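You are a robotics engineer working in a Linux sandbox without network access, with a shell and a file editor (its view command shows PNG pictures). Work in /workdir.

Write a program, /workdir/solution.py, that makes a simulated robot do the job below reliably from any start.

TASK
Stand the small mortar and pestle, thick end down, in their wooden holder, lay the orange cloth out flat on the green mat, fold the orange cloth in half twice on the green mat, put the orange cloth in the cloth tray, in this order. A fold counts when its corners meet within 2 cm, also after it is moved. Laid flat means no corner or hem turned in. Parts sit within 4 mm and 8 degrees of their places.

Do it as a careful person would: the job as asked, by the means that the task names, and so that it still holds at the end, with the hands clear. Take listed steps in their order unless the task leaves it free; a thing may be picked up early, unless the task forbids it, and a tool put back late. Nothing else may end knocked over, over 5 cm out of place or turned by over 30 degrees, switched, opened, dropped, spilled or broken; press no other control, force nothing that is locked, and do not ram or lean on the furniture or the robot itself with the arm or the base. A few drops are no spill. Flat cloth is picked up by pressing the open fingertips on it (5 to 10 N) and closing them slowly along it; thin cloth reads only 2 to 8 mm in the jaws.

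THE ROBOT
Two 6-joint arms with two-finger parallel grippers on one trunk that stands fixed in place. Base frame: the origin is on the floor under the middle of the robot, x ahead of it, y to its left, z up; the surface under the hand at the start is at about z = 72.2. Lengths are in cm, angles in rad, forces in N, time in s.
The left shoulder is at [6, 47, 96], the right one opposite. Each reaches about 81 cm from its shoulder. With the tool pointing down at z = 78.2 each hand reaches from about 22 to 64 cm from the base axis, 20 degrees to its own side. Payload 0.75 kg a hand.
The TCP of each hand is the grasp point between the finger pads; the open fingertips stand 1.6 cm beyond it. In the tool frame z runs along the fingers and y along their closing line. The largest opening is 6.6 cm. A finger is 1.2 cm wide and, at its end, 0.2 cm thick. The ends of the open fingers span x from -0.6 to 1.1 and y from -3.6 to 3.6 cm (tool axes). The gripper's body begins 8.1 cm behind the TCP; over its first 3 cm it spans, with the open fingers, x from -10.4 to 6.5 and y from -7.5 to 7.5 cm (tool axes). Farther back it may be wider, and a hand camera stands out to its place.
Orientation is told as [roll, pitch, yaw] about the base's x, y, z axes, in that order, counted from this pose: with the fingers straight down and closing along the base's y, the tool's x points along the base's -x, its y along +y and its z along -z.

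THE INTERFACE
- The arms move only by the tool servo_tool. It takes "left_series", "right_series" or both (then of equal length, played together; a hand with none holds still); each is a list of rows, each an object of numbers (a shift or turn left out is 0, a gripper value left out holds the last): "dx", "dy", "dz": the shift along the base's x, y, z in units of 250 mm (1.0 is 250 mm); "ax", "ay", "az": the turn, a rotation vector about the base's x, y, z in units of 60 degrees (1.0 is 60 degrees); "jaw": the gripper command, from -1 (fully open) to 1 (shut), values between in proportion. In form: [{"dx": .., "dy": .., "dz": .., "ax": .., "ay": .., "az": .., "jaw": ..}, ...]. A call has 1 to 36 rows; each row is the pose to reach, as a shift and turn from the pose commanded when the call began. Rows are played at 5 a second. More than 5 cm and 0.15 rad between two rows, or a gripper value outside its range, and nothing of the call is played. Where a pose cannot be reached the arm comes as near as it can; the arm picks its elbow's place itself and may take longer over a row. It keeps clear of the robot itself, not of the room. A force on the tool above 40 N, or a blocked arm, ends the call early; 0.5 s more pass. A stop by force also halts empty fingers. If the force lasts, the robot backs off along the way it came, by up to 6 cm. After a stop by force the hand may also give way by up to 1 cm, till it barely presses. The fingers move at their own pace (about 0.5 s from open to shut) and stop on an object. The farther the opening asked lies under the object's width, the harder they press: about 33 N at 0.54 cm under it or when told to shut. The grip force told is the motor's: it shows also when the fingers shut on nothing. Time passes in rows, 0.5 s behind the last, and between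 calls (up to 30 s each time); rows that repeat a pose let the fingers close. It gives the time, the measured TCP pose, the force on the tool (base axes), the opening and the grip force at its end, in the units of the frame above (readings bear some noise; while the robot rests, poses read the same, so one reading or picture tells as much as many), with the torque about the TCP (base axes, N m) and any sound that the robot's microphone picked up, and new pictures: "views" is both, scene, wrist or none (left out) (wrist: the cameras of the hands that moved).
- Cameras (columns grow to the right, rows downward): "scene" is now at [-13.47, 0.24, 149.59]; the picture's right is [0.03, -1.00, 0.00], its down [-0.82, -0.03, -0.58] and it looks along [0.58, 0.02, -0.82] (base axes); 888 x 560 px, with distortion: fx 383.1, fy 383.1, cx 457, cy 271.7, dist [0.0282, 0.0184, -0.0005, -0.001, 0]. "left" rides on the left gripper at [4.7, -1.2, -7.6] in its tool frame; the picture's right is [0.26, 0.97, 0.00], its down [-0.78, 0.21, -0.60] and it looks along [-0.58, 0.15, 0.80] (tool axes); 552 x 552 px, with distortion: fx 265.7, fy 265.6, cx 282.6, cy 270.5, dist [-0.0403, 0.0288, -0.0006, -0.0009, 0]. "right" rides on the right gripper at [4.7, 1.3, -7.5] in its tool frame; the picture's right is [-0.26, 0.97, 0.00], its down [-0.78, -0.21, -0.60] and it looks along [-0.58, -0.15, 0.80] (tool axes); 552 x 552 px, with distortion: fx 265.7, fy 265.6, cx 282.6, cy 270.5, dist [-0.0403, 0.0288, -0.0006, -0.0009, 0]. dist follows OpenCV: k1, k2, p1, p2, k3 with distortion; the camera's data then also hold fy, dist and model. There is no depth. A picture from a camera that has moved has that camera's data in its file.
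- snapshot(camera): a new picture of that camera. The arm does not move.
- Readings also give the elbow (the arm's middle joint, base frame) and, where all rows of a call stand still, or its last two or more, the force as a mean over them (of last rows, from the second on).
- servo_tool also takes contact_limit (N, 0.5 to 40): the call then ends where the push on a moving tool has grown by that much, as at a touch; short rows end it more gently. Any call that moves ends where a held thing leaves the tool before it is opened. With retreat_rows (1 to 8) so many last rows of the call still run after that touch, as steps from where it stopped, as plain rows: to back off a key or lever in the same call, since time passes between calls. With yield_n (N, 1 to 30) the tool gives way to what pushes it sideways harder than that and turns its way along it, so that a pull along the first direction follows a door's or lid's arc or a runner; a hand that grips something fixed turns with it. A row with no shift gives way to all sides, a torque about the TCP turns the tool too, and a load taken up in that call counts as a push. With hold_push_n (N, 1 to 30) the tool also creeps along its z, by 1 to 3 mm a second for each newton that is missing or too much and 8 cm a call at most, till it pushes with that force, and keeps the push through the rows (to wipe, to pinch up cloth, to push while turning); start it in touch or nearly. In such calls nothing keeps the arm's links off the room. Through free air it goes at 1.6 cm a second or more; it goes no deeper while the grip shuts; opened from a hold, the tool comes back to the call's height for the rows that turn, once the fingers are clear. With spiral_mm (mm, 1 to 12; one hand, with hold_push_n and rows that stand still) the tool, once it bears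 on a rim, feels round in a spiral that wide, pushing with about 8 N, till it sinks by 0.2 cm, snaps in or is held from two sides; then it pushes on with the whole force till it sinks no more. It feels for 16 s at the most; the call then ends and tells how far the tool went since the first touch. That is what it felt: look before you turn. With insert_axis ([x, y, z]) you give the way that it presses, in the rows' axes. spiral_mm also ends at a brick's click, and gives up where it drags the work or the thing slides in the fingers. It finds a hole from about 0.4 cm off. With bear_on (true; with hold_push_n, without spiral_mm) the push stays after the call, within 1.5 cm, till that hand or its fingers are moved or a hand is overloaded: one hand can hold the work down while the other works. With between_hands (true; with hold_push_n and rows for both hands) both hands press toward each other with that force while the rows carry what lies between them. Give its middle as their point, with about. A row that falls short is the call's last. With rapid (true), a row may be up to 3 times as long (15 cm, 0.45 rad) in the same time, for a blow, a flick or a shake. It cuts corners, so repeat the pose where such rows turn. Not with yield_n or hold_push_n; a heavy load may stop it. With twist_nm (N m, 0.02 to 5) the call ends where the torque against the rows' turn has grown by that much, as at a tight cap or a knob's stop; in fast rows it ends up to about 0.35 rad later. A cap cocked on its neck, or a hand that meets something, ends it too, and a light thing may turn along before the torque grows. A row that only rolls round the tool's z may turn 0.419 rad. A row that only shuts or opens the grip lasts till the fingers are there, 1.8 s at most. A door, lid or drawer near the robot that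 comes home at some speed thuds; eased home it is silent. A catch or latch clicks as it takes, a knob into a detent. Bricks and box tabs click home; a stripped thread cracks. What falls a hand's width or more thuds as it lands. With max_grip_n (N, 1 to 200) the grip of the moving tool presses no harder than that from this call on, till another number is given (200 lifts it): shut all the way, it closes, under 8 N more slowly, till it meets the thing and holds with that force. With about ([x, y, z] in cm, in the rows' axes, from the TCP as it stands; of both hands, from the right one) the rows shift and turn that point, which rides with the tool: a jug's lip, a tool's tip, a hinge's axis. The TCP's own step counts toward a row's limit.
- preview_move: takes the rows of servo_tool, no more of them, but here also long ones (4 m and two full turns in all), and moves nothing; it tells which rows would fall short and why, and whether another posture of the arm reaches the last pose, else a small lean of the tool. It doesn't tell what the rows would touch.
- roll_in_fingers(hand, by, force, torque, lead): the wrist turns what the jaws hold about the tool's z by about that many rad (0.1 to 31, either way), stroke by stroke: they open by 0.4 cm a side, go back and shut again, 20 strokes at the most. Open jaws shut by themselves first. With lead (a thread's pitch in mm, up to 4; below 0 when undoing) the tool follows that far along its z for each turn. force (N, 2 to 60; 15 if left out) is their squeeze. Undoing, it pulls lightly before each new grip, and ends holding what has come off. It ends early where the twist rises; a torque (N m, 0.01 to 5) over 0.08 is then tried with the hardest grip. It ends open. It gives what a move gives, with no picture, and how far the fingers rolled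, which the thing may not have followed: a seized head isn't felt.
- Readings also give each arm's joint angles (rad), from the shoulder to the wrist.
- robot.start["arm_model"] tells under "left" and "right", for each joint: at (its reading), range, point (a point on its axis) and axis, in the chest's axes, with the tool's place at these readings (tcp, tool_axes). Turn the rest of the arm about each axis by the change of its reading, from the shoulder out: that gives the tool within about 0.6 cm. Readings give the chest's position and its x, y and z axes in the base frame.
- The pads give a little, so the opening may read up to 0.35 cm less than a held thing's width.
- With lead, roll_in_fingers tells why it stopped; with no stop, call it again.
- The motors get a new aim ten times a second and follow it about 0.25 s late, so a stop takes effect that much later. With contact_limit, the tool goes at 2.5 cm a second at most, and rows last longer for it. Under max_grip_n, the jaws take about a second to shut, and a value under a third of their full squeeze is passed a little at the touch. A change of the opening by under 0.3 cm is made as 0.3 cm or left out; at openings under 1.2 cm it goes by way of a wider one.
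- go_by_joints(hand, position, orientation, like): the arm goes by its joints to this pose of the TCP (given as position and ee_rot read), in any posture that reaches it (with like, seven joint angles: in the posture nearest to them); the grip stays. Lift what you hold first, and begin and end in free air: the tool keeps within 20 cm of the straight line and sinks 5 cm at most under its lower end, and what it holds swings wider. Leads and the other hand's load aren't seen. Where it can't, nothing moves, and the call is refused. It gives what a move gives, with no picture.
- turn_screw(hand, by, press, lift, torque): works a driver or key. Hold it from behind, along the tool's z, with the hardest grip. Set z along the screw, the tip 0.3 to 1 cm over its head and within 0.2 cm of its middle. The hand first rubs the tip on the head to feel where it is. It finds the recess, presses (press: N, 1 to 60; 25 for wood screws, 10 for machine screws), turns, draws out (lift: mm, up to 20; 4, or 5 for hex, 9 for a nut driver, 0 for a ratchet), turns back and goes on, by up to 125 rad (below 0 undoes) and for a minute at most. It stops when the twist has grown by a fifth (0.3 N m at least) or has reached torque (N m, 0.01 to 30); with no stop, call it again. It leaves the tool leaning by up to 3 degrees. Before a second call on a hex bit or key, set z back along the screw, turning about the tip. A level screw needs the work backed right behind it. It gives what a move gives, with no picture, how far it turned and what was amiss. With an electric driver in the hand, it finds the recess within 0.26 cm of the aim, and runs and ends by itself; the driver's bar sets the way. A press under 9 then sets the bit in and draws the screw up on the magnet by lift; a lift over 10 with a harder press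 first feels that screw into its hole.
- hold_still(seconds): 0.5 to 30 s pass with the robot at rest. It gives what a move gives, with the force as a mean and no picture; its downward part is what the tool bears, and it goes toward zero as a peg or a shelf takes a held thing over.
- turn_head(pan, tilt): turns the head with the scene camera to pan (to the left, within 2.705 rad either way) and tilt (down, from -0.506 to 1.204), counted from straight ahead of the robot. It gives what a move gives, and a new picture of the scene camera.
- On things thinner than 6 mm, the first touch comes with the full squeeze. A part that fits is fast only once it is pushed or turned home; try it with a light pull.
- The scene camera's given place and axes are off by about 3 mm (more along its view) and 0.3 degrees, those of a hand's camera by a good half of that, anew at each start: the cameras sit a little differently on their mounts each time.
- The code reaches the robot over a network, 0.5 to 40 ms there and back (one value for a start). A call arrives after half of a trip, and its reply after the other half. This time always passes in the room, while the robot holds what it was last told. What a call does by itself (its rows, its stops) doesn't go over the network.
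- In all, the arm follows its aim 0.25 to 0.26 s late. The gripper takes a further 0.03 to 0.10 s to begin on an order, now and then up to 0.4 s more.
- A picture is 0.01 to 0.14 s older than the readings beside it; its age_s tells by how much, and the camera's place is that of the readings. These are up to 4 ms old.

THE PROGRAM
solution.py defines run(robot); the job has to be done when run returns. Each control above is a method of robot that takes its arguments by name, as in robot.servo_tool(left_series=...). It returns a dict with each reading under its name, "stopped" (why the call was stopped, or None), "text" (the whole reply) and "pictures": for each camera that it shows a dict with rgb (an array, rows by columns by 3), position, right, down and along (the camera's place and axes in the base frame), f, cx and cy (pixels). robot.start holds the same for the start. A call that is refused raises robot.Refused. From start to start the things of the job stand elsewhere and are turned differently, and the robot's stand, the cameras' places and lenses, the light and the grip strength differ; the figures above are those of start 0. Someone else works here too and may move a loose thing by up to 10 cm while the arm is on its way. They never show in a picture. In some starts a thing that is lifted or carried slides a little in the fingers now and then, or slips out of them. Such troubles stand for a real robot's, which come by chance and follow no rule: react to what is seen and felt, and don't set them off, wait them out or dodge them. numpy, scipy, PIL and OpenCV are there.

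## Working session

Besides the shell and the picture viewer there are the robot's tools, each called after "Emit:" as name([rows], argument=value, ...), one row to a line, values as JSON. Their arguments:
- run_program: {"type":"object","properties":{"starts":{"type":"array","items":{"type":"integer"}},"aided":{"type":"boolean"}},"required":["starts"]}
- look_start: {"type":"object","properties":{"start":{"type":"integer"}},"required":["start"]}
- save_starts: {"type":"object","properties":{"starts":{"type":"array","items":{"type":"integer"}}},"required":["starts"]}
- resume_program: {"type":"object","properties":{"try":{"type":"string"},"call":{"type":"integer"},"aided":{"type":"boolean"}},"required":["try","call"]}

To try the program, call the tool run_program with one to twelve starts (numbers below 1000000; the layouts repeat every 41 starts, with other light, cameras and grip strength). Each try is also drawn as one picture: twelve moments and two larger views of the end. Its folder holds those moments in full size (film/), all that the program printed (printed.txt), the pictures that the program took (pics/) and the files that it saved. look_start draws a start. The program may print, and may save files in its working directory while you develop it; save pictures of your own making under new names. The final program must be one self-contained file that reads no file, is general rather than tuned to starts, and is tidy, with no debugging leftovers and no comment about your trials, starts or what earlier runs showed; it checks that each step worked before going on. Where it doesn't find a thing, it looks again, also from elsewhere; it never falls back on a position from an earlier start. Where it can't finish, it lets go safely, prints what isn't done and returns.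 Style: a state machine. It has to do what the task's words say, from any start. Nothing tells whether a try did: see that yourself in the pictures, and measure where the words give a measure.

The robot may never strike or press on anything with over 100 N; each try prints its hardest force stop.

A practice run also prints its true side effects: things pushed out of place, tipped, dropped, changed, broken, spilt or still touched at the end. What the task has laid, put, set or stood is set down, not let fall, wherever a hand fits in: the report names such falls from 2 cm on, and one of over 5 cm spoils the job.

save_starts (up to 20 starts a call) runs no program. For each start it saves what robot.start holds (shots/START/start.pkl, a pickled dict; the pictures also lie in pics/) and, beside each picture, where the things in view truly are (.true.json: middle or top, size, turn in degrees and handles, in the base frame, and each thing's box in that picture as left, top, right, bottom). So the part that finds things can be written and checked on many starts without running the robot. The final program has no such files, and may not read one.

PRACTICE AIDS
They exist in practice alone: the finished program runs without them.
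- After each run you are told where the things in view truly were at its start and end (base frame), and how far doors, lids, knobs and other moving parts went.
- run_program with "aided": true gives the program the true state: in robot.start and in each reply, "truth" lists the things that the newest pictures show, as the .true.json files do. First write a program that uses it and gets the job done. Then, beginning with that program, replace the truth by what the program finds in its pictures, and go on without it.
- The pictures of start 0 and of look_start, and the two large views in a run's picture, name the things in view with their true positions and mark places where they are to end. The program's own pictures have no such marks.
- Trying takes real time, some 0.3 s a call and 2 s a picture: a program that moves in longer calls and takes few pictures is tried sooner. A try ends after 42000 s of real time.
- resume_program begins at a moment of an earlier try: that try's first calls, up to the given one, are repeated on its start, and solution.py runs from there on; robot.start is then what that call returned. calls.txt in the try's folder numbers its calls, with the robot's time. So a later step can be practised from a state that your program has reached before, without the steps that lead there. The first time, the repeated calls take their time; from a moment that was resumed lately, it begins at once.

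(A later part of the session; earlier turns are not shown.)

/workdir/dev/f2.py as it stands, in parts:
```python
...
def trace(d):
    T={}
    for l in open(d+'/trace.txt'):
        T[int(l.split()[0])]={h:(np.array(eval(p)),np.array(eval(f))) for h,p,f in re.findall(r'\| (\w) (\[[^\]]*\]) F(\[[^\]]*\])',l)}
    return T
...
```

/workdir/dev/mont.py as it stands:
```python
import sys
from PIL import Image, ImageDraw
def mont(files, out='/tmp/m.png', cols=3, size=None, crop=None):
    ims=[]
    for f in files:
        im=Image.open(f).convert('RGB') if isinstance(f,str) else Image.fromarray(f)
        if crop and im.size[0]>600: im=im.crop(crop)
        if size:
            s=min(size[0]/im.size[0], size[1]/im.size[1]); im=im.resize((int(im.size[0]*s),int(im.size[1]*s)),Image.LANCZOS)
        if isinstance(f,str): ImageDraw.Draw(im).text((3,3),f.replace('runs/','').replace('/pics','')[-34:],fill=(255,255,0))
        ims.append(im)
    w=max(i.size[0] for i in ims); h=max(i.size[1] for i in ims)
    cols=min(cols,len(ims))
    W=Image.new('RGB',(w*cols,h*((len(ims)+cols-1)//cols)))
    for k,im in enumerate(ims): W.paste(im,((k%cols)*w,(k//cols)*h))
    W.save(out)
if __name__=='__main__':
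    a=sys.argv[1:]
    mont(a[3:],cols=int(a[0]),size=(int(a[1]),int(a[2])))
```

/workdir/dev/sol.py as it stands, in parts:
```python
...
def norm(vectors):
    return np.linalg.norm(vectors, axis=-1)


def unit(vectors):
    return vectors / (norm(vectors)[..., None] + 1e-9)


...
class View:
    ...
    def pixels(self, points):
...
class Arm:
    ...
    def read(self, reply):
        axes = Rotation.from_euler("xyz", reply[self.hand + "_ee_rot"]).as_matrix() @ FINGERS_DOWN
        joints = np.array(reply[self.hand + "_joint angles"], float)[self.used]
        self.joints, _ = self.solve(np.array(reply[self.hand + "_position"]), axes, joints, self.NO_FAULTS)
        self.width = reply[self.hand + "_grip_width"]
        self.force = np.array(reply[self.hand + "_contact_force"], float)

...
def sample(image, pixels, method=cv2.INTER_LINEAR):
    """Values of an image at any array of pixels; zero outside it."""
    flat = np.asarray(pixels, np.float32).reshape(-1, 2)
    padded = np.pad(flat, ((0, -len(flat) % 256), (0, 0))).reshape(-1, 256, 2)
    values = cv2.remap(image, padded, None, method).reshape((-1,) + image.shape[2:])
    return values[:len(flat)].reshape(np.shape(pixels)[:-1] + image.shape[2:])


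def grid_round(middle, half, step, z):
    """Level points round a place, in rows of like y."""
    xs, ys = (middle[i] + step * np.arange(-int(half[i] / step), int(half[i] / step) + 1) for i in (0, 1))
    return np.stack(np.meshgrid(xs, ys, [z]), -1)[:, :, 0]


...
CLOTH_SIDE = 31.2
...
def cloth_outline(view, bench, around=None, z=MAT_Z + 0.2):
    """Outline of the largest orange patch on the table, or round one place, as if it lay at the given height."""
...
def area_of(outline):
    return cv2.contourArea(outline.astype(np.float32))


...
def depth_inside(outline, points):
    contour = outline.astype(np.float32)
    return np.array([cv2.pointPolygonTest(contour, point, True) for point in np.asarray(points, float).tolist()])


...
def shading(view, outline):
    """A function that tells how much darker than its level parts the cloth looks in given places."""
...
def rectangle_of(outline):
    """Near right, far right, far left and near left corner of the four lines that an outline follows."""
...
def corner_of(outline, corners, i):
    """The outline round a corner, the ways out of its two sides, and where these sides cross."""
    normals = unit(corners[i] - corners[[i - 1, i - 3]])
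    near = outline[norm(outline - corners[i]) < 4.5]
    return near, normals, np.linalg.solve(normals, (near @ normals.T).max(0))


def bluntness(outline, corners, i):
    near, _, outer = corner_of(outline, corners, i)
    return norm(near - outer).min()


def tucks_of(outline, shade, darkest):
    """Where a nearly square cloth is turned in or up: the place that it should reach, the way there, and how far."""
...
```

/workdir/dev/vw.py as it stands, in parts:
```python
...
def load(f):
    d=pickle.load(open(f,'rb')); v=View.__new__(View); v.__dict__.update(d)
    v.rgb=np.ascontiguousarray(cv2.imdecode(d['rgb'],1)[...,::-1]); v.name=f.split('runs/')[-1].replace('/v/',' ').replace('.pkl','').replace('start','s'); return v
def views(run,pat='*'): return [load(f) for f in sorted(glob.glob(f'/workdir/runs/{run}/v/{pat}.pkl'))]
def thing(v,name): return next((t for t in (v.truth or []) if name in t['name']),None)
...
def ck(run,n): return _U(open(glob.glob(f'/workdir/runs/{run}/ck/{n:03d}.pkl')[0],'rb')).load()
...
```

```bash
cd /workdir/dev; cat > r1.py <<'E'
from vw import *
import re
run=sys.argv[1]; d='/workdir/runs/'+run
L=open(d+'/log.txt').read(); cks=[(int(m[1]),m[2]) for m in re.finditer(r'\[(\d+) .*checkpoint (\w+)',L)]
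for (n,s),(n2,s2) in zip(cks,cks[1:]):
    if s!='judge_cloth': continue
    f=[f for k in range(n,n+4) for f in glob.glob(f'{d}/v/{k:03d}_scene.pkl')]
    if not f: continue
    v=load(f[0]); t=thing(v,'orange cloth'); job=ck(run,n2)[0]
    if job.open_share<0.86: continue
    c=rectangle_of(job.outline); own=np.array(t['own_corners']); out=[]
    for k in range(4):
        i=np.argmin(norm(c-own[k,:2])); nrm=unit(c[i]-c[[i-1,i-3]])
        dd=(c[i]-own[k,:2])@nrm.T
        out.append(f"{'rbwm'[k]}@{['NR','FR','FL','NL'][i]} {dd[0]:4.1f},{dd[1]:4.1f} z{own[k,2]-72.3:4.1f}")
    print(n,s2[:6],' | '.join(out))
E
python3 r1.py 109_start150; python3 r1.py 109_start206
```

```text
247 smooth r@FR -3.5, 0.4 z 0.3 | b@FL  1.0, 0.3 z 1.0 | w@NL  1.0, 0.4 z 0.3 | m@NR  1.7, 2.6 z 0.0
272 spread r@FR -3.9, 0.5 z 0.4 | b@FL  1.0, 0.3 z 1.0 | w@NL  0.9, 0.7 z 0.3 | m@NR  1.5, 2.2 z 0.0
286 smooth r@NR -0.3, 0.8 z 0.3 | b@NL  1.9, 1.7 z 0.0 | w@FL -0.3,-0.6 z 1.1 | m@FR  1.1, 1.0 z 1.4
297 smooth r@NR -0.3, 0.4 z 0.4 | b@NL  1.9, 1.6 z 0.0 | w@FL -0.1,-0.5 z 0.8 | m@FR -0.0, 0.4 z 1.6
313 spread r@NR -0.3, 0.3 z 0.4 | b@NL  1.7, 1.4 z 0.0 | w@FL  0.0,-0.7 z 0.5 | m@FR  0.3, 0.4 z 1.5
331 smooth r@FR -2.5, 0.3 z 0.0 | b@FL  1.7, 1.5 z 0.8 | w@NL  1.0, 0.4 z 0.1 | m@NR  1.5, 2.5 z 0.0
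347 spread r@FR -1.5, 0.1 z 0.0 | b@FL  1.6, 1.7 z 0.8 | w@NL  1.1, 0.2 z 0.1 | m@NR  1.6, 2.6 z 0.0
365 smooth r@NR -0.1, 0.7 z 0.3 | b@NL  2.4, 1.8 z 0.0 | w@FL -0.0,-0.8 z 0.5 | m@FR  1.2, 1.3 z 1.1
382 smooth r@NR -0.2, 0.5 z 0.3 | b@NL  2.0, 1.7 z 0.0 | w@FL -0.0,-0.6 z 0.5 | m@FR  0.0, 0.1 z 1.4
398 spread r@NR -0.1, 0.5 z 0.3 | b@NL  2.0, 1.5 z 0.0 | w@FL  0.0,-0.7 z 0.3 | m@FR  0.2, 0.2 z 1.4
422 smooth r@FR -1.2,-0.0 z 0.0 | b@FL  1.4, 1.2 z 1.0 | w@NL  1.0, 0.1 z 0.2 | m@NR  1.6, 2.4 z 0.0
439 smooth r@FR -0.8,-0.2 z 0.0 | b@FL  1.3, 0.7 z 0.9 | w@NL  0.7, 0.1 z 0.2 | m@NR  1.3, 2.2 z 0.0
460 spread r@FR -1.1,-0.3 z 0.0 | b@FL  1.3, 1.0 z 0.9 | w@NL  0.6, 0.1 z 0.2 | m@NR  1.3, 2.4 z 0.0
484 smooth r@NR -0.3, 0.6 z 0.3 | b@NL  2.3, 1.9 z 0.0 | w@FL -0.2,-0.3 z 0.3 | m@FR  1.1, 1.4 z 1.1
501 smooth r@NR -0.4, 0.6 z 0.3 | b@NL  1.8, 1.5 z 0.0 | w@FL  0.1,-0.6 z 0.2 | m@FR  0.4, 0.9 z 1.5
517 spread r@NR -0.3, 0.5 z 0.3 | b@NL  1.7, 1.5 z 0.0 | w@FL -0.0,-0.6 z 0.2 | m@FR  0.4, 0.9 z 1.6
535 smooth r@FR -0.9,-0.1 z 0.0 | b@FL  1.5, 0.8 z 1.1 | w@NL  1.0, 0.4 z 0.2 | m@NR  1.5, 2.2 z 0.0
552 draw_o r@FR -1.1,-0.2 z 0.0 | b@FL  0.8, 0.2 z 1.5 | w@NL  0.8, 0.2 z 0.2 | m@NR  1.0, 2.0 z 0.0
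729 smooth r@FL -0.1,-0.3 z 0.0 | b@NL  2.8, 2.5 z 1.4 | w@NR -0.4, 0.8 z 0.5 | m@FR -1.2,-0.2 z 0.1
745 spread r@FL -0.3,-0.4 z 0.0 | b@NL  2.0, 1.8 z 1.7 | w@NR -0.4, 0.7 z 0.5 | m@FR -1.1,-0.1 z 0.1
772 smooth r@NL  0.8, 0.0 z 0.7 | b@FL  2.0, 0.8 z 0.0 | w@FR -0.9, 0.0 z 0.0 | m@NR -0.4, 0.5 z 0.0
784 spread r@NL  0.7, 0.1 z 0.7 | b@FL  1.5, 0.7 z 0.0 | w@FR -0.9,-0.1 z 0.0 | m@NR -0.4, 0.4 z 0.0
808 smooth r@FR -1.2, 0.4 z 0.1 | b@FL  1.7, 1.0 z 1.1 | w@NL  0.9, 0.2 z 0.3 | m@NR -0.5, 0.9 z 0.0
818 spread r@FR -1.1, 0.3 z 0.1 | b@FL  1.0, 0.7 z 1.9 | w@NL  0.8, 0.1 z 0.3 | m@NR -0.5, 0.9 z 0.0
270 smooth r@FR -0.1, 0.6 z 0.7 | b@NR  0.1,-0.4 z 0.5 | w@NL  0.1, 0.4 z 0.0 | m@FL  1.4, 1.6 z 0.8
283 spread r@FR  0.3,-0.1 z-0.2 | b@NR  0.1,-0.1 z 0.5 | w@NL -0.0, 0.2 z 0.0 | m@FL  0.6, 0.6 z 1.0
303 smooth r@NL -0.2, 0.3 z 0.4 | b@NR  0.1,-0.5 z 0.0 | w@FR  0.8, 0.0 z 0.5 | m@FL  1.6,-0.5 z 0.1
325 spread r@NL  0.0,-0.2 z 0.3 | b@NR  0.1,-0.2 z 0.0 | w@FR  0.5, 0.1 z 0.5 | m@FL  0.0,-0.0 z-0.2
345 smooth r@FL  2.4, 2.5 z-0.1 | b@FR  0.8, 0.7 z 1.4 | w@NR -0.1,-0.5 z 0.0 | m@NL -0.8, 0.1 z 0.3
363 smooth r@FL  2.2, 2.6 z 0.3 | b@FR  0.7, 0.1 z 1.1 | w@NR  0.3,-0.4 z 0.0 | m@NL -0.5, 0.2 z 0.3
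374 spread r@FL  2.2, 2.5 z 0.3 | b@FR  0.7, 0.1 z 1.1 | w@NR  0.4,-0.4 z 0.0 | m@NL -0.3, 0.1 z 0.3
398 smooth r@FL  0.1, 2.7 z 0.9 | b@NL  0.0,-0.1 z 0.0 | w@NR  0.5,-0.1 z 0.8 | m@FR -0.9, 1.6 z 0.3
432 smooth r@FL  1.5, 3.8 z 0.9 | b@NL -0.3,-0.4 z 0.0 | w@NR  0.1,-0.0 z 0.9 | m@FR -0.1, 1.1 z 0.2
452 draw_o r@FL  1.7, 3.9 z 1.1 | b@NL -0.2,-0.4 z 0.0 | w@NR  0.3,-0.1 z 0.9 | m@FR -0.3, 0.9 z 0.3
567 smooth r@NR  3.1, 2.4 z 0.8 | b@FR  0.6, 1.2 z-0.1 | w@FL  0.4,-1.1 z 0.5 | m@NL -0.3,-0.1 z 0.2
581 spread r@NR  3.2, 2.1 z 0.7 | b@FR  0.3, 1.2 z-0.1 | w@FL  0.8,-1.2 z 0.5 | m@NL -0.5, 0.3 z 0.2
664 smooth r@NL  2.4, 1.0 z 0.8 | b@FL  1.1, 4.8 z 1.7 | w@FR  0.3, 0.5 z 0.0 | m@NR  3.5, 1.8 z 0.0
710 smooth r@NL  2.7, 2.1 z 0.7 | b@FL  0.3, 0.9 z 0.9 | w@FR  0.4, 0.5 z 0.1 | m@NR  3.4, 2.1 z 0.0
742 smooth r@NL  1.8, 2.0 z 0.7 | b@FL  0.7, 1.8 z 1.0 | w@FR  0.3, 0.3 z-0.2 | m@NR  2.9, 2.3 z 0.0
762 spread r@NL  2.3, 1.3 z 0.5 | b@FL  0.4, 1.8 z 1.0 | w@FR  0.3, 0.3 z-0.2 | m@NR  2.9, 2.3 z 0.0
```

```bash
cd /workdir/dev
cat > r2.py <<'E'
from vw import *
import re
rows={}
for d in sorted(glob.glob('/workdir/runs/*')):
    run=d.split('/')[-1]
    if run[:3] not in('083','085','086','094','096','098','101','102','103','109'): continue
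    if not os.path.exists(d+'/log.txt'): continue
    L=open(d+'/log.txt').read(); cks=[(int(m[1]),m[2]) for m in re.finditer(r'\[(\d+) .*checkpoint (\w+)',L)]
    try: bench=ck(run,cks[-1][0])[0].bench
    except Exception as e: print(run,e); continue
    seq=[]
    for j,((n,s),(n2,s2)) in enumerate(zip(cks,cks[1:])):
        if s!='judge_cloth': continue
        f=[f for k in range(n,n+4) for f in glob.glob(f'{d}/v/{k:03d}_scene.pkl')]
        if not f: continue
        v=load(f[0]); t=thing(v,'orange cloth')
        if not t: continue
        try: o=cloth_outline(v,bench)
        except Exception as e: print(run,e); break
        if o is None: continue
        acts=[]
        for _,x in cks[j+1:]:
            if x=='judge_cloth': break
            acts.append(x)
        own=np.array(t['own_corners']); e=dict(n=n,acts=acts,share=area_of(o)/CLOTH_SIDE**2,own=own,f=f[0],outline=o,open=t['lies_open'])
        if e['share']>0.8:
            c=rectangle_of(o); e['c']=c; e['at']=[int(np.argmin(norm(c-own[k,:2]))) for k in range(4)]
            e['inside']=depth_inside(o,own[:,:2]); e['z']=own[:,2]-72.3
            try: e['blunt']=[bluntness(o,c,i) for i in e['at']]
            except Exception: e['blunt']=[5]*4
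            e['tucks']=tucks_of(o,shading(v,o),0.21) if e['blunt'][0]!=5 else None
        seq.append(e)
    rows[run]=seq
pickle.dump(rows,open('/tmp/r2.pkl','wb')); print(len(rows),sum(map(len,rows.values())))
E
time python3 r2.py | tail; python3 - <<'E'
import sys; sys.path.insert(0,'/workdir/dev')
from vw import *
v=views('109_start150','31[3-6]_scene')[0]; print(thing(v,'orange cloth'))
E
```

```text
120 3050
{'name': 'orange cloth', 'centre': [42.7, 6.4, 72.3], 'corners': [[57.6, 22.7, 72.8], [26.2, 19.8, 72.3], [27.6, -10.2, 72.7], [58.2, -8.1, 73.8]], 'top_z': 73.8, 'own_corners': [[27.6, -10.2, 72.7], [27.5, 20.1, 72.3], [57.6, 22.7, 72.8], [58.2, -8.1, 73.8]], 'lies_open': 1.0}
real	3m34.110s
user	3m0.881s
sys	0m24.982s
```

```bash
cd /workdir/dev; cat > r3.py <<'E'
from vw import *
from collections import Counter,defaultdict
rows=pickle.load(open('/tmp/r2.pkl','rb'))
for run,seq in rows.items():
    good=[e for e in seq if e['share']>0.86 and e.get('tucks') is not None]
    sh=[]
    for e in good:
        e['outer']=np.array([corner_of(e['outline'],e['c'],i)[2] for i in e['at']])
        sh+=[e['outer'][k]-e['own'][k,:2] for k in range(4) if e['blunt'][k]<0.6 and e['z'][k]<0.6]
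    sh=np.median(sh,0) if sh else np.zeros(2)
    for e in good:
        if len(set(e['at']))<4: continue
        mid=e['c'].mean(0); e['off']=np.array([(e['outer'][k]-sh-e['own'][k,:2])@unit(e['outer'][k]-mid) for k in range(4)])
        e['st']=[('U' if z<0.4 else 'T') if o>1.5 else ('C' if z>0.85 else 'F') for o,z in zip(e['off'],e['z'])]
        e['st']=[s+('b' if o>3.6 else '') for s,o in zip(e['st'],e['off'])]
        e['face']=(e['at'][1]-e['at'][0])%4==1
if __name__=='__main__':
    T=defaultdict(Counter)
    for run,seq in rows.items():
        for a,b in zip(seq,seq[1:]):
            if 'st' not in a or 'st' not in b: continue
            for k in range(4):
                kind='soft' if k%2 else 'stiff'
                if a['acts']==['smooth']:
                    ironed=any(norm(p-a['c'][a['at'][k]])<0.1 for p,_,_ in a['tucks'])
                    if ironed: T['iron',kind,a['st'][k],''][b['st'][k]]+=1
                elif a['acts'][-1]=='lay_from_side' and set(a['acts'])=={'spread','lay_from_side'}:
                    T['flip' if a['face']!=b['face'] else 'same',kind,a['st'][k],'held' if b['at'][k] in(1,2) else 'trail'][b['st'][k]]+=1
    for k in sorted(T): print(k,sum(T[k].values()),dict(sorted(T[k].items())))
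    T=defaultdict(Counter)
    for run,seq in rows.items():
        for a,b in zip(seq,seq[1:]):
            if 'st' not in a and 'st' in b:
                for k in range(4): T['first','soft' if k%2 else 'stiff','held' if b['at'][k] in(1,2) else 'trail'][b['st'][k]]+=1
    for k in sorted(T): print(k,sum(T[k].values()),dict(sorted(T[k].items())))
E
python3 r3.py
```

```text
('flip', 'soft', 'C', 'held') 25 {'F': 16, 'T': 2, 'U': 5, 'Ub': 2}
('flip', 'soft', 'C', 'trail') 44 {'F': 31, 'U': 10, 'Ub': 3}
('flip', 'soft', 'F', 'held') 67 {'C': 17, 'F': 24, 'T': 23, 'U': 3}
('flip', 'soft', 'F', 'trail') 113 {'C': 23, 'F': 85, 'Tb': 1, 'U': 3, 'Ub': 1}
('flip', 'soft', 'T', 'held') 26 {'F': 8, 'T': 1, 'Tb': 2, 'U': 12, 'Ub': 3}
('flip', 'soft', 'T', 'trail') 22 {'C': 1, 'F': 9, 'U': 11, 'Ub': 1}
('flip', 'soft', 'Tb', 'held') 6 {'T': 2, 'U': 2, 'Ub': 2}
('flip', 'soft', 'Tb', 'trail') 2 {'C': 1, 'F': 1}
('flip', 'soft', 'U', 'held') 55 {'C': 2, 'F': 4, 'T': 33, 'Tb': 12, 'U': 2, 'Ub': 2}
('flip', 'soft', 'U', 'trail') 17 {'C': 11, 'T': 3, 'U': 2, 'Ub': 1}
('flip', 'soft', 'Ub', 'held') 21 {'C': 1, 'F': 2, 'T': 2, 'Tb': 11, 'U': 1, 'Ub': 4}
('flip', 'soft', 'Ub', 'trail') 2 {'T': 1, 'Tb': 1}
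('flip', 'stiff', 'C', 'held') 19 {'F': 18, 'U': 1}
('flip', 'stiff', 'C', 'trail') 12 {'F': 12}
('flip', 'stiff', 'F', 'held') 177 {'C': 17, 'F': 148, 'T': 8, 'U': 4}
('flip', 'stiff', 'F', 'trail') 182 {'C': 21, 'F': 157, 'T': 1, 'U': 2, 'Ub': 1}
('flip', 'stiff', 'T', 'trail') 3 {'F': 3}
('flip', 'stiff', 'Tb', 'trail') 1 {'U': 1}
('flip', 'stiff', 'U', 'held') 3 {'F': 1, 'T': 2}
('flip', 'stiff', 'U', 'trail') 2 {'C': 1, 'F': 1}
('flip', 'stiff', 'Ub', 'held') 1 {'F': 1}
('iron', 'soft', 'C', '') 53 {'C': 43, 'F': 7, 'T': 3}
('iron', 'soft', 'F', '') 65 {'C': 4, 'F': 59, 'U': 2}
('iron', 'soft', 'T', '') 89 {'C': 41, 'F': 2, 'T': 46}
('iron', 'soft', 'Tb', '') 20 {'C': 5, 'T': 11, 'Tb': 4}
('iron', 'soft', 'U', '') 103 {'C': 2, 'F': 20, 'U': 80, 'Ub': 1}
('iron', 'soft', 'Ub', '') 28 {'C': 2, 'F': 1, 'T': 1, 'U': 1, 'Ub': 23}
('iron', 'stiff', 'C', '') 20 {'C': 10, 'F': 10}
('iron', 'stiff', 'F', '') 70 {'C': 2, 'F': 68}
('iron', 'stiff', 'T', '') 1 {'F': 1}
('iron', 'stiff', 'U', '') 4 {'F': 2, 'U': 2}
('first', 'soft', 'held') 244 {'C': 32, 'F': 121, 'T': 55, 'Tb': 10, 'U': 15, 'Ub': 11}
('first', 'soft', 'trail') 244 {'C': 42, 'F': 117, 'T': 21, 'Tb': 5, 'U': 43, 'Ub': 16}
('first', 'stiff', 'held') 244 {'C': 20, 'F': 199, 'T': 19, 'Tb': 2, 'U': 1, 'Ub': 3}
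('first', 'stiff', 'trail') 244 {'C': 25, 'F': 206, 'T': 3, 'U': 6, 'Ub': 4}
```

```bash
cd /workdir/dev; cat e40.py; grep -h -E "VAR|variant" ../runs/096_start176/log.txt | head -5; cat > r4.py <<'E'
from r3 import *
R=[]
for run,seq in rows.items():
    for a,b in zip(seq,seq[1:]):
        if 'st' not in a or 'st' not in b or a['acts']!=['smooth']: continue
        for k in (1,3):
            if a['st'][k][0]=='T' and any(norm(p-a['c'][a['at'][k]])<0.1 for p,_,_ in a['tucks']):
                R.append((a['z'][k],a['off'][k],b['z'][k],b['off'][k],a['at'][k],run,a['n'],b['n']-a['n']))
for r in sorted(R):
    if r[5]>'086': print(f"z{r[0]:.1f} o{r[1]:.1f}>z{r[2]:.1f} o{r[3]:.1f} {['NR','FR','FL','NL'][r[4]]} {r[5][:3]}_{r[5][9:]}@{r[6]}+{r[7]}",end=' | ')
E
python3 r4.py
```

```text
V={}; _dice=np.random.default_rng(START)
_stt=Job.sides_to_take
def _stt2(self):
    if not V.get('fresh'): V.update(fresh=1,inset=float(_dice.choice([1.9,3.6])),stroke=int(_dice.integers(2)),curve=int(_dice.integers(2)))
    return [(e,np.maximum(i,V['inset']) if self.open_share>NEARLY_OPEN else i) for e,i in _stt(self)]
Job.sides_to_take=_stt2
def laying_curve(run,drop):
    s=np.linspace(0,1,9)
    if drop<35 and V['curve']: return zip(run*s,np.interp(s,(0,.375,.75,1),(29.6,26.3,13,0)))
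    return zip(run*s,drop*(1-s**1.25)**0.8)
_dh=drop_hems
def drop_hems(rig,hands,way):
    if len(hands)<2: return _dh(rig,hands,way)
    V['fresh']=0; say('VARS',dict(V,insets=[round(float(norm(p.hem-p.tip)),1) for p in JOB.pinches],lean=[_short(rig.arms[h].goal[4:]) for h in hands]))
    if not V['stroke']: return _dh(rig,hands,way)
    starts={h:rig.arms[h].goal for h in hands}
    if V['stroke']==1:
        rig.move(reachable(rig,{h:shifted(s,0.5*way) for h,s in starts.items()}),openings=dict.fromkeys(hands,1.6))
        rig.move(reachable(rig,{h:[s+pose(1.2*way,-0.6,0,0.15*way),s+pose(4*way,-0.6,0,0.15*way)] for h,s in starts.items()}),speed=6,touching=True)
    else:
        starts={h:s+pose(0.5*way,0,0,(0.9-s[4])*way) for h,s in starts.items()}
        rig.move(reachable(rig,starts))
        rig.move(reachable(rig,{h:s+pose(0.5*way,0.3) for h,s in starts.items()}),openings=dict.fromkeys(hands,1.6))
        rig.move(reachable(rig,{h:s+pose(4*way,0.2) for h,s in starts.items()}),speed=6,touching=True)
def _judge(self):
    self.see_cloth()
    if self.open_share>NEARLY_OPEN:
        self.spread_from=[]
        return self.smooth if self.tucks and not self.smoothed else self.spread
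    return _j(self)
_j=Job.judge_cloth; _judge.__name__='judge_cloth'; Job.judge_cloth=_judge
DEV_STATES=900; DEV_REAL=3000; MOST_STATES=900
def main(robot):
    global JOB
    JOB=Job(robot); JOB.work()
[254 t=322 r=684] VARS {'fresh': 0, 'inset': 1.9, 'stroke': 1, 'curve': 1, 'insets': [2.2, 2.2], 'lean': [[0.27, -0.06], [0.27, 0.14]]}
[276 t=369 r=910] VARS {'fresh': 0, 'inset': 1.9, 'stroke': 1, 'curve': 1, 'insets': [3.4, 4.0], 'lean': [[0.27, -0.06], [0.27, 0.06]]}
[341 t=509 r=1371] VARS {'fresh': 0, 'inset': 3.6, 'stroke': 1, 'curve': 0, 'insets': [4.8, 4.8], 'lean': [[0.27, -0.06], [0.27, 0.06]]}
[393 t=625 r=1761] VARS {'fresh': 0, 'inset': 3.6, 'stroke': 1, 'curve': 0, 'insets': [5.0, 4.5], 'lean': [[0.27, -0.06], [0.27, 0.06]]}
[427 t=699 r=2015] VARS {'fresh': 0, 'inset': 1.9, 'stroke': 1, 'curve': 1, 'insets': [2.8, 3.5], 'lean': [[0.27, -0.06], [0.27, 0.06]]}
z0.5 o3.7>z1.7 o2.1 FL 102_68@1420+6 | z0.7 o1.7>z0.7 o1.6 FL 101_233@814+12 | z0.7 o1.7>z0.7 o1.5 FL 101_233@692+12 | z0.7 o2.2>z0.7 o2.4 FR 102_68@1288+12 | z0.8 o1.6>z0.6 o1.5 FL 096_176@543+12 | z0.8 o1.9>z0.8 o1.7 FR 102_68@1390+10 | z0.8 o2.0>z1.0 o1.3 NR 096_181@440+11 | z0.8 o2.4>z0.8 o2.5 FL 109_150@331+16 | z0.8 o3.8>z1.8 o0.7 NL 098_220@270+10 | z0.8 o3.8>z1.4 o2.7 NL 102_141@643+16 | z0.9 o1.5>z1.0 o1.2 NR 101_248@1230+14 | z0.9 o1.6>z1.1 o1.7 FR 096_185@431+34 | z0.9 o1.6>z0.9 o1.5 FL 096_176@491+6 | z0.9 o1.7>z0.9 o1.7 FR 102_68@541+6 | z0.9 o1.8>z0.9 o1.6 NL 098_222@697+17 | z0.9 o2.0>z0.9 o1.9 FL 109_150@439+21 | z0.9 o2.2>z0.9 o2.2 FR 098_228@469+2 | z0.9 o2.2>z0.9 o1.5 FL 102_63@1415+16 | z0.9 o2.8>z0.9 o3.1 FR 102_67@978+8 | z0.9 o2.9>z1.6 o1.7 FL 094_167@470+20 | z0.9 o3.4>z1.8 o2.0 FL 102_140@509+11 | z1.0 o1.7>z0.9 o0.8 NR 103_105@368+15 | z1.0 o1.9>z1.0 o0.9 NL 094_170@384+9 | z1.0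 o1.9>z1.0 o1.7 NL 102_67@1107+6 | z1.0 o2.3>z0.9 o2.0 FL 109_150@422+17 | z1.0 o2.7>z1.5 o1.9 FL 098_221@661+11 | z1.0 o3.3>z1.0 o3.2 FL 098_225@419+8 | z1.0 o3.8>z1.9 o2.0 FL 096_184@381+12 | z1.0 o4.2>z1.8 o2.2 FL 096_179@308+12 | z1.0 o4.5>z2.1 o2.4 FR 094_166@381+12 | z1.1 o1.8>z1.0 o1.7 NR 103_105@352+16 | z1.1 o1.8>z0.9 o0.6 FL 109_205@499+12 | z1.1 o2.1>z1.1 o0.9 FR 096_181@492+17 | z1.1 o2.5>z1.4 o1.0 FR 109_150@365+17 | z1.1 o2.5>z1.5 o1.2 FL 109_150@535+17 | z1.1 o2.6>z1.5 o1.3 FR 109_150@484+17 | z1.1 o2.8>z1.0 o2.7 FL 098_218@260+16 | z1.1 o3.4>z0.9 o2.9 FL 094_167@453+17 | z1.1 o4.1>z1.7 o1.5 FR 096_182@451+11 | z1.1 o4.5>z1.7 o1.5 FR 094_174@416+12 | z1.1 o6.6>z1.7 o1.5 FR 102_63@339+22 | z1.2 o1.6>z1.4 o2.1 FR 101_246@1564+8 | z1.2 o2.5>z1.6 o2.0 FR 101_249@1438+16 | z1.2 o3.7>z1.4 o2.6 NR 101_249@319+12 | z1.2 o4.0>z1.8 o2.1 FL 102_63@745+12 | z1.3 o1.9>z1.3 o1.8 FL 101_249@331+10 | z1.3 o1.9>z1.3 o1.9 FL 101_249@319+12 | z1.3 o2.0>z1.5 o0.8 NR 102_66@223+12 | z1.3 o2.2>z1.0 o1.4 FL 103_105@612+12 | z1.3 o2.5>z1.5 o1.4 FL 094_173@384+12 | z1.3 o2.6>z1.2 o2.4 FR 102_66@699+8 | z1.3 o2.6>z1.1 o1.1 FL 094_165@319+12 | z1.3 o3.2>z1.5 o1.4 FL 094_173@266+16 | z1.4 o1.7>z1.4 o0.7 NL 101_251@1014+12 | z1.4 o2.1>z1.6 o1.8 NR 102_70@827+10 | z1.4 o2.4>z1.6 o1.2 FR 109_150@286+11 | z1.4 o2.6>z1.4 o2.6 NR 101_249@331+10 | z1.4 o2.7>z1.9 o1.4 NL 102_141@659+16 | z1.4 o3.0>z1.7 o1.9 NL 109_150@729+16 | z1.4 o3.1>z0.9 o2.2 FL 102_63@1394+21 | z1.5 o1.5>z1.3 o1.1 FL 096_184@525+12 | z1.5 o1.6>z1.3 o1.1 FL 096_181@440+11 | z1.5 o1.7>z1.1 o0.7 FR 102_66@1489+12 | z1.5 o1.9>z1.5 o1.7 FL 098_221@672+10 | z1.5 o2.1>z1.1 o0.7 FR 096_185@391+12 | z1.5 o2.2>z1.8 o1.6 NR 101_249@554+16 | z1.5 o3.0>z1.7 o1.5 FL 103_142@335+11 | z1.5 o3.2>z1.5 o1.3 FL 101_229@1516+12 | z1.5 o3.5>z1.7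 o1.1 FR 098_222@697+17 | z1.5 o3.7>z1.5 o3.6 FL 098_222@475+6 | z1.5 o4.6>z1.3 o1.5 FR 101_233@504+21 | z1.6 o1.7>z1.6 o1.5 FL 094_167@490+20 | z1.6 o1.9>z1.5 o1.4 FR 102_66@847+6 | z1.6 o2.2>z1.2 o1.1 FL 109_146@368+11 | z1.6 o2.6>z1.8 o1.4 FR 096_184@339+22 | z1.6 o4.3>z1.6 o1.5 FL 101_247@325+10 | z1.7 o1.8>z1.7 o1.6 FL 096_179@476+8 | z1.7 o1.9>z1.6 o1.6 FL 102_68@1353+12 | z1.7 o2.0>z1.0 o1.1 FR 101_234@963+12 | z1.7 o2.6>z1.7 o2.7 FR 101_246@878+8 | z1.7 o2.7>z1.7 o2.7 FL 101_247@454+6 | z1.7 o2.8>z1.7 o2.7 FL 101_247@448+6 | z1.7 o3.0>z1.6 o2.6 FL 109_207@355+8 | z1.7 o3.1>z1.8 o3.5 FR 102_70@1045+43 | z1.8 o1.8>z1.9 o1.9 NR 101_249@424+10 | z1.8 o2.2>z1.9 o1.7 FR 096_179@450+12 | z1.8 o2.7>z1.6 o0.5 FR 096_186@242+12 | z1.8 o2.9>z1.0 o0.6 FR 101_249@1297+16 | z1.8 o3.6>z1.5 o3.2 FL 096_179@370+17 | z1.8 o4.0>z1.7 o2.3 FL 096_187@424+7 | z1.9 o1.5>z1.6 o1.2 FL 102_67@1323+6 | z1.9 o1.6>z1.7 o1.3 FR 101_250@1277+19 | z1.9 o2.4>z1.6 o1.4 FR 101_234@1338+17 | z1.9 o2.7>z1.8 o2.4 FL 101_247@543+10 | z1.9 o3.0>z1.1 o1.0 FL 094_167@213+12 | z1.9 o4.1>z1.9 o4.2 FR 109_146@278+8 | z1.9 o4.2>z1.9 o4.2 FR 109_146@286+5 | z2.0 o2.9>z2.0 o1.9 FR 102_63@523+12 | z2.0 o3.7>z2.0 o3.7 FL 096_187@376+2 | z2.1 o2.1>z2.1 o2.1 FR 101_246@1024+10 | z2.1 o2.4>z1.3 o0.8 FR 096_182@307+12 | z2.1 o2.4>z2.0 o2.4 FR 094_166@393+9 | z2.1 o3.1>z2.2 o2.5 FR 098_222@423+16 | z2.1 o3.3>z1.6 o1.2 FL 102_67@632+6 | z2.2 o1.8>z1.2 o0.3 NR 103_103@260+12 | z2.2 o2.5>z2.1 o2.6 FR 098_222@439+16 | z2.4 o1.6>z1.5 o0.8 NR 098_225@295+12 | z2.5 o2.4>z1.2 o0.9 FL 098_225@295+12 | z2.7 o4.2>z1.4 o0.8 FR 094_164@411+12 | 
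```

```bash
cd /workdir/dev; cat > r5.py <<'E'
from r3 import *
import re
ims=[]
for spec in sys.argv[1:]:
    r,n=spec.split('@'); run=r[:3]+'_start'+r[4:]; n=int(n); seq=rows[run]
    j=[e['n'] for e in seq].index(n); a,b=seq[j],seq[j+1]
    k=max((1,3),key=lambda k:a['off'][k]*(a['st'][k][0]=='T'))
    for e in (a,b):
        v=load(e['f']); c=e['outer'][k]-2*unit(e['outer'][k]-e['c'].mean(0))
        g=grid_round(c,(7,7),14/240,72.3); im=np.ascontiguousarray(sample(v.rgb,v.pixels(g)).transpose(1,0,2)[::-1,::-1])
        px=lambda p:(int(120-(p[1]-c[1])*240/14),int(120-(p[0]-c[0])*240/14))
        cv2.circle(im,px(e['own'][k]),3,(0,0,255),1); cv2.circle(im,px(e['c'][e['at'][k]]),3,(255,255,0),1)
        if e is b:
            for l in open(f'/workdir/runs/{run}/trace.txt'):
                if a['n']<int(l.split()[0])<=b['n']:
                    for m in re.finditer(r'\| (\w) (\[.*?\]) F(\[.*?\]) w(\S+)',l):
                        p=eval(m[2])
                        if p[2]<75.5: cv2.circle(im,px(p),int(float(m[4])/2*240/14),(255,255,255),1)
        cv2.putText(im,f"{spec} z{e['z'][k]:.1f} o{e['off'][k]:.1f}",(2,234),0,0.5,(255,255,0),1); ims.append(im)
mont(ims,cols=8,size=(240,240))
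E
python3 r5.py 109_146@278 109_146@286 101_247@448 101_246@1024 098_222@475 098_222@439 109_207@355 101_249@331 109_150@331 109_150@439 098_218@260 098_225@419 109_145@320 109_145@341 109_206@664 109_206@710
```

```text
Traceback (most recent call last):
  File "/workdir/dev/r5.py", line 7, in <module>
    k=max((1,3),key=lambda k:a['off'][k]*(a['st'][k][0]=='T'))
  File "/workdir/dev/r5.py", line 7, in <lambda>
    k=max((1,3),key=lambda k:a['off'][k]*(a['st'][k][0]=='T'))
                             ~^^^^^^^
KeyError: 'off'
```

View /tmp/m.png

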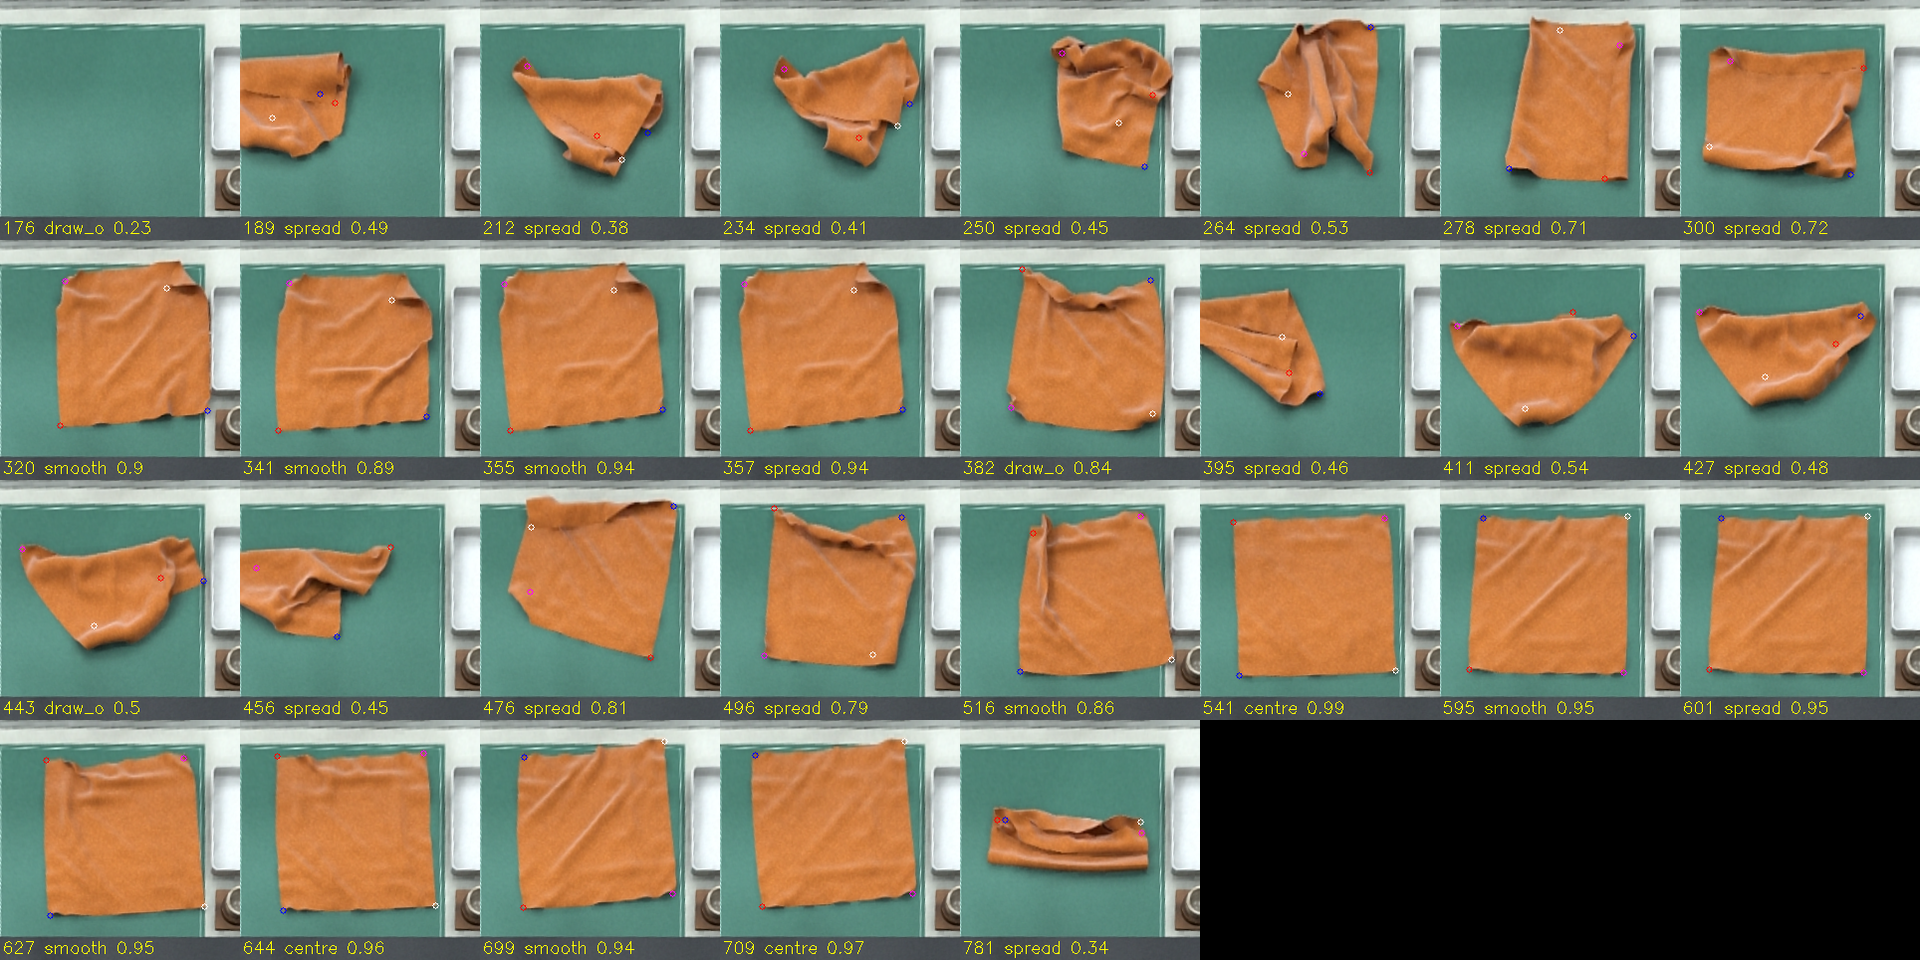

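```bash
cd /workdir/dev; python3 r5.py 109_146@278 109_146@286 101_247@448 101_246@1024 098_222@475 098_222@439 109_207@355 101_249@331 109_150@331 109_150@439 098_218@260 098_225@419 && echo ok;  awk '$1>=320 && $1<=358' ../runs/109_start145/trace.txt | cut -c1-150 | grep -v snapshot
```

```text
ok
320 servo_tool 539.2 | l [59.82, 9.23, 74.86] F[-14.8, 12.3, 4.6] w1.54 | r [59.73, -7.6, 74.38] F[-10.7, -7.3, 5.5] w1.59 
321 servo_tool 543.9 | l [28.87, 44.32, 99.86] F[8.4, -1.2, 2.2] w1.54 | r [28.37, -43.59, 99.65] F[6.3, 1.0, 0.4] w1.59 
323 servo_tool 547.3 | l [37.85, 13.63, 77.46] F[-5.2, 6.3, 4.5] w0.0 | r [34.99, -11.93, 77.59] F[-3.7, -6.0, 3.2] w0.0 
324 servo_tool 548.8 | l [37.86, 13.05, 74.21] F[-4.4, 6.9, 4.3] w0.0 | r [35.0, -11.47, 74.34] F[-4.5, -5.1, 4.1] w0.0 
325 servo_tool 549.8 | l [37.89, 12.83, 74.11] F[-6.3, 6.0, 6.4] w0.0 | r [35.09, -11.34, 74.21] F[-4.9, -6.2, 6.1] w0.0 
326 servo_tool 551.6 | l [37.26, 16.28, 74.09] F[4.7, -8.1, 8.3] w0.0 | r [33.63, -6.31, 74.23] F[-4.0, -6.5, 6.4] w0.0 
327 servo_tool 555.3 | l [28.89, 44.11, 98.87] F[-0.4, 0.2, -5.3] w0.0 | r [28.27, -43.24, 99.52] F[1.3, 1.2, -4.7] w0.0 
329 servo_tool 558.8 | l [32.97, 5.96, 77.34] F[1.5, -2.0, 3.4] w1.3 
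330 servo_tool 560.4 | l [32.78, 5.84, 73.92] F[-5.3, 8.9, 5.4] w1.3 
331 servo_tool 563.9 | l [31.2, 5.11, 73.92] F[7.0, -8.5, 7.0] w6.59 
332 servo_tool 564.9 | l [30.15, 5.53, 76.9] F[4.5, -9.9, -5.8] w6.56 
333 servo_tool 568.3 | l [28.59, 44.49, 99.76] F[-0.1, -0.2, -5.2] w6.56 
334 servo_tool 572.6 | r [33.15, -0.44, 77.21] F[0.3, -0.1, 3.6] w1.4 
335 servo_tool 574.6 | r [33.09, 0.02, 74.07] F[-5.8, -11.2, 3.4] w1.11 
336 servo_tool 578.2 | r [31.24, 0.05, 74.02] F[6.7, 10.3, 6.3] w6.59 
337 servo_tool 579.1 | r [30.27, -0.41, 76.84] F[7.7, 11.8, -4.6] w6.59 
338 servo_tool 580.5 | r [33.07, -7.37, 77.27] F[7.9, 10.5, -5.8] w1.32 
339 servo_tool 582.0 | r [33.15, -7.18, 74.2] F[-5.7, -7.2, 3.9] w1.32 
340 servo_tool 585.6 | r [31.63, -7.04, 74.04] F[6.0, 6.8, 7.2] w6.59 
341 servo_tool 586.5 | r [30.48, -7.24, 77.01] F[4.1, 6.2, -6.2] w6.59 
342 servo_tool 590.0 | r [27.98, -43.45, 99.8] F[1.6, 1.2, -4.6] w6.59 
344 servo_tool 593.8 | l [56.56, 15.9, 77.33] F[-15.2, 10.6, 3.2] w1.3 
345 servo_tool 595.3 | l [56.75, 15.63, 74.3] F[-15.6, 11.0, 4.2] w1.3 
346 servo_tool 598.9 | l [57.04, 16.45, 74.18] F[11.8, -11.9, 7.6] w6.56 
347 servo_tool 599.8 | l [57.31, 18.58, 76.76] F[13.9, -8.0, -5.7] w6.59 
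348 servo_tool 601.1 | l [49.97, 15.65, 77.53] F[12.7, -9.8, -5.7] w1.35 
349 servo_tool 602.7 | l [49.83, 15.55, 74.38] F[-11.1, 8.3, 3.3] w1.35 
350 servo_tool 606.2 | l [50.29, 16.85, 73.9] F[10.2, -10.7, 8.3] w6.53 
351 servo_tool 607.2 | l [50.33, 18.37, 76.58] F[10.3, -7.0, -6.2] w6.59 
352 servo_tool 608.5 | l [43.2, 15.59, 77.63] F[10.3, -10.2, -6.1] w1.32 
353 servo_tool 610.1 | l [43.09, 15.52, 74.46] F[-7.4, 6.0, 3.8] w1.32 
354 servo_tool 613.6 | l [43.37, 16.76, 73.93] F[7.0, -10.1, 8.0] w6.51 
355 servo_tool 614.6 | l [43.44, 18.34, 76.86] F[7.7, -6.6, -6.3] w6.56 
356 servo_tool 617.5 | l [28.57, 44.6, 99.74] F[6.5, -1.2, 0.9] w6.56 
```

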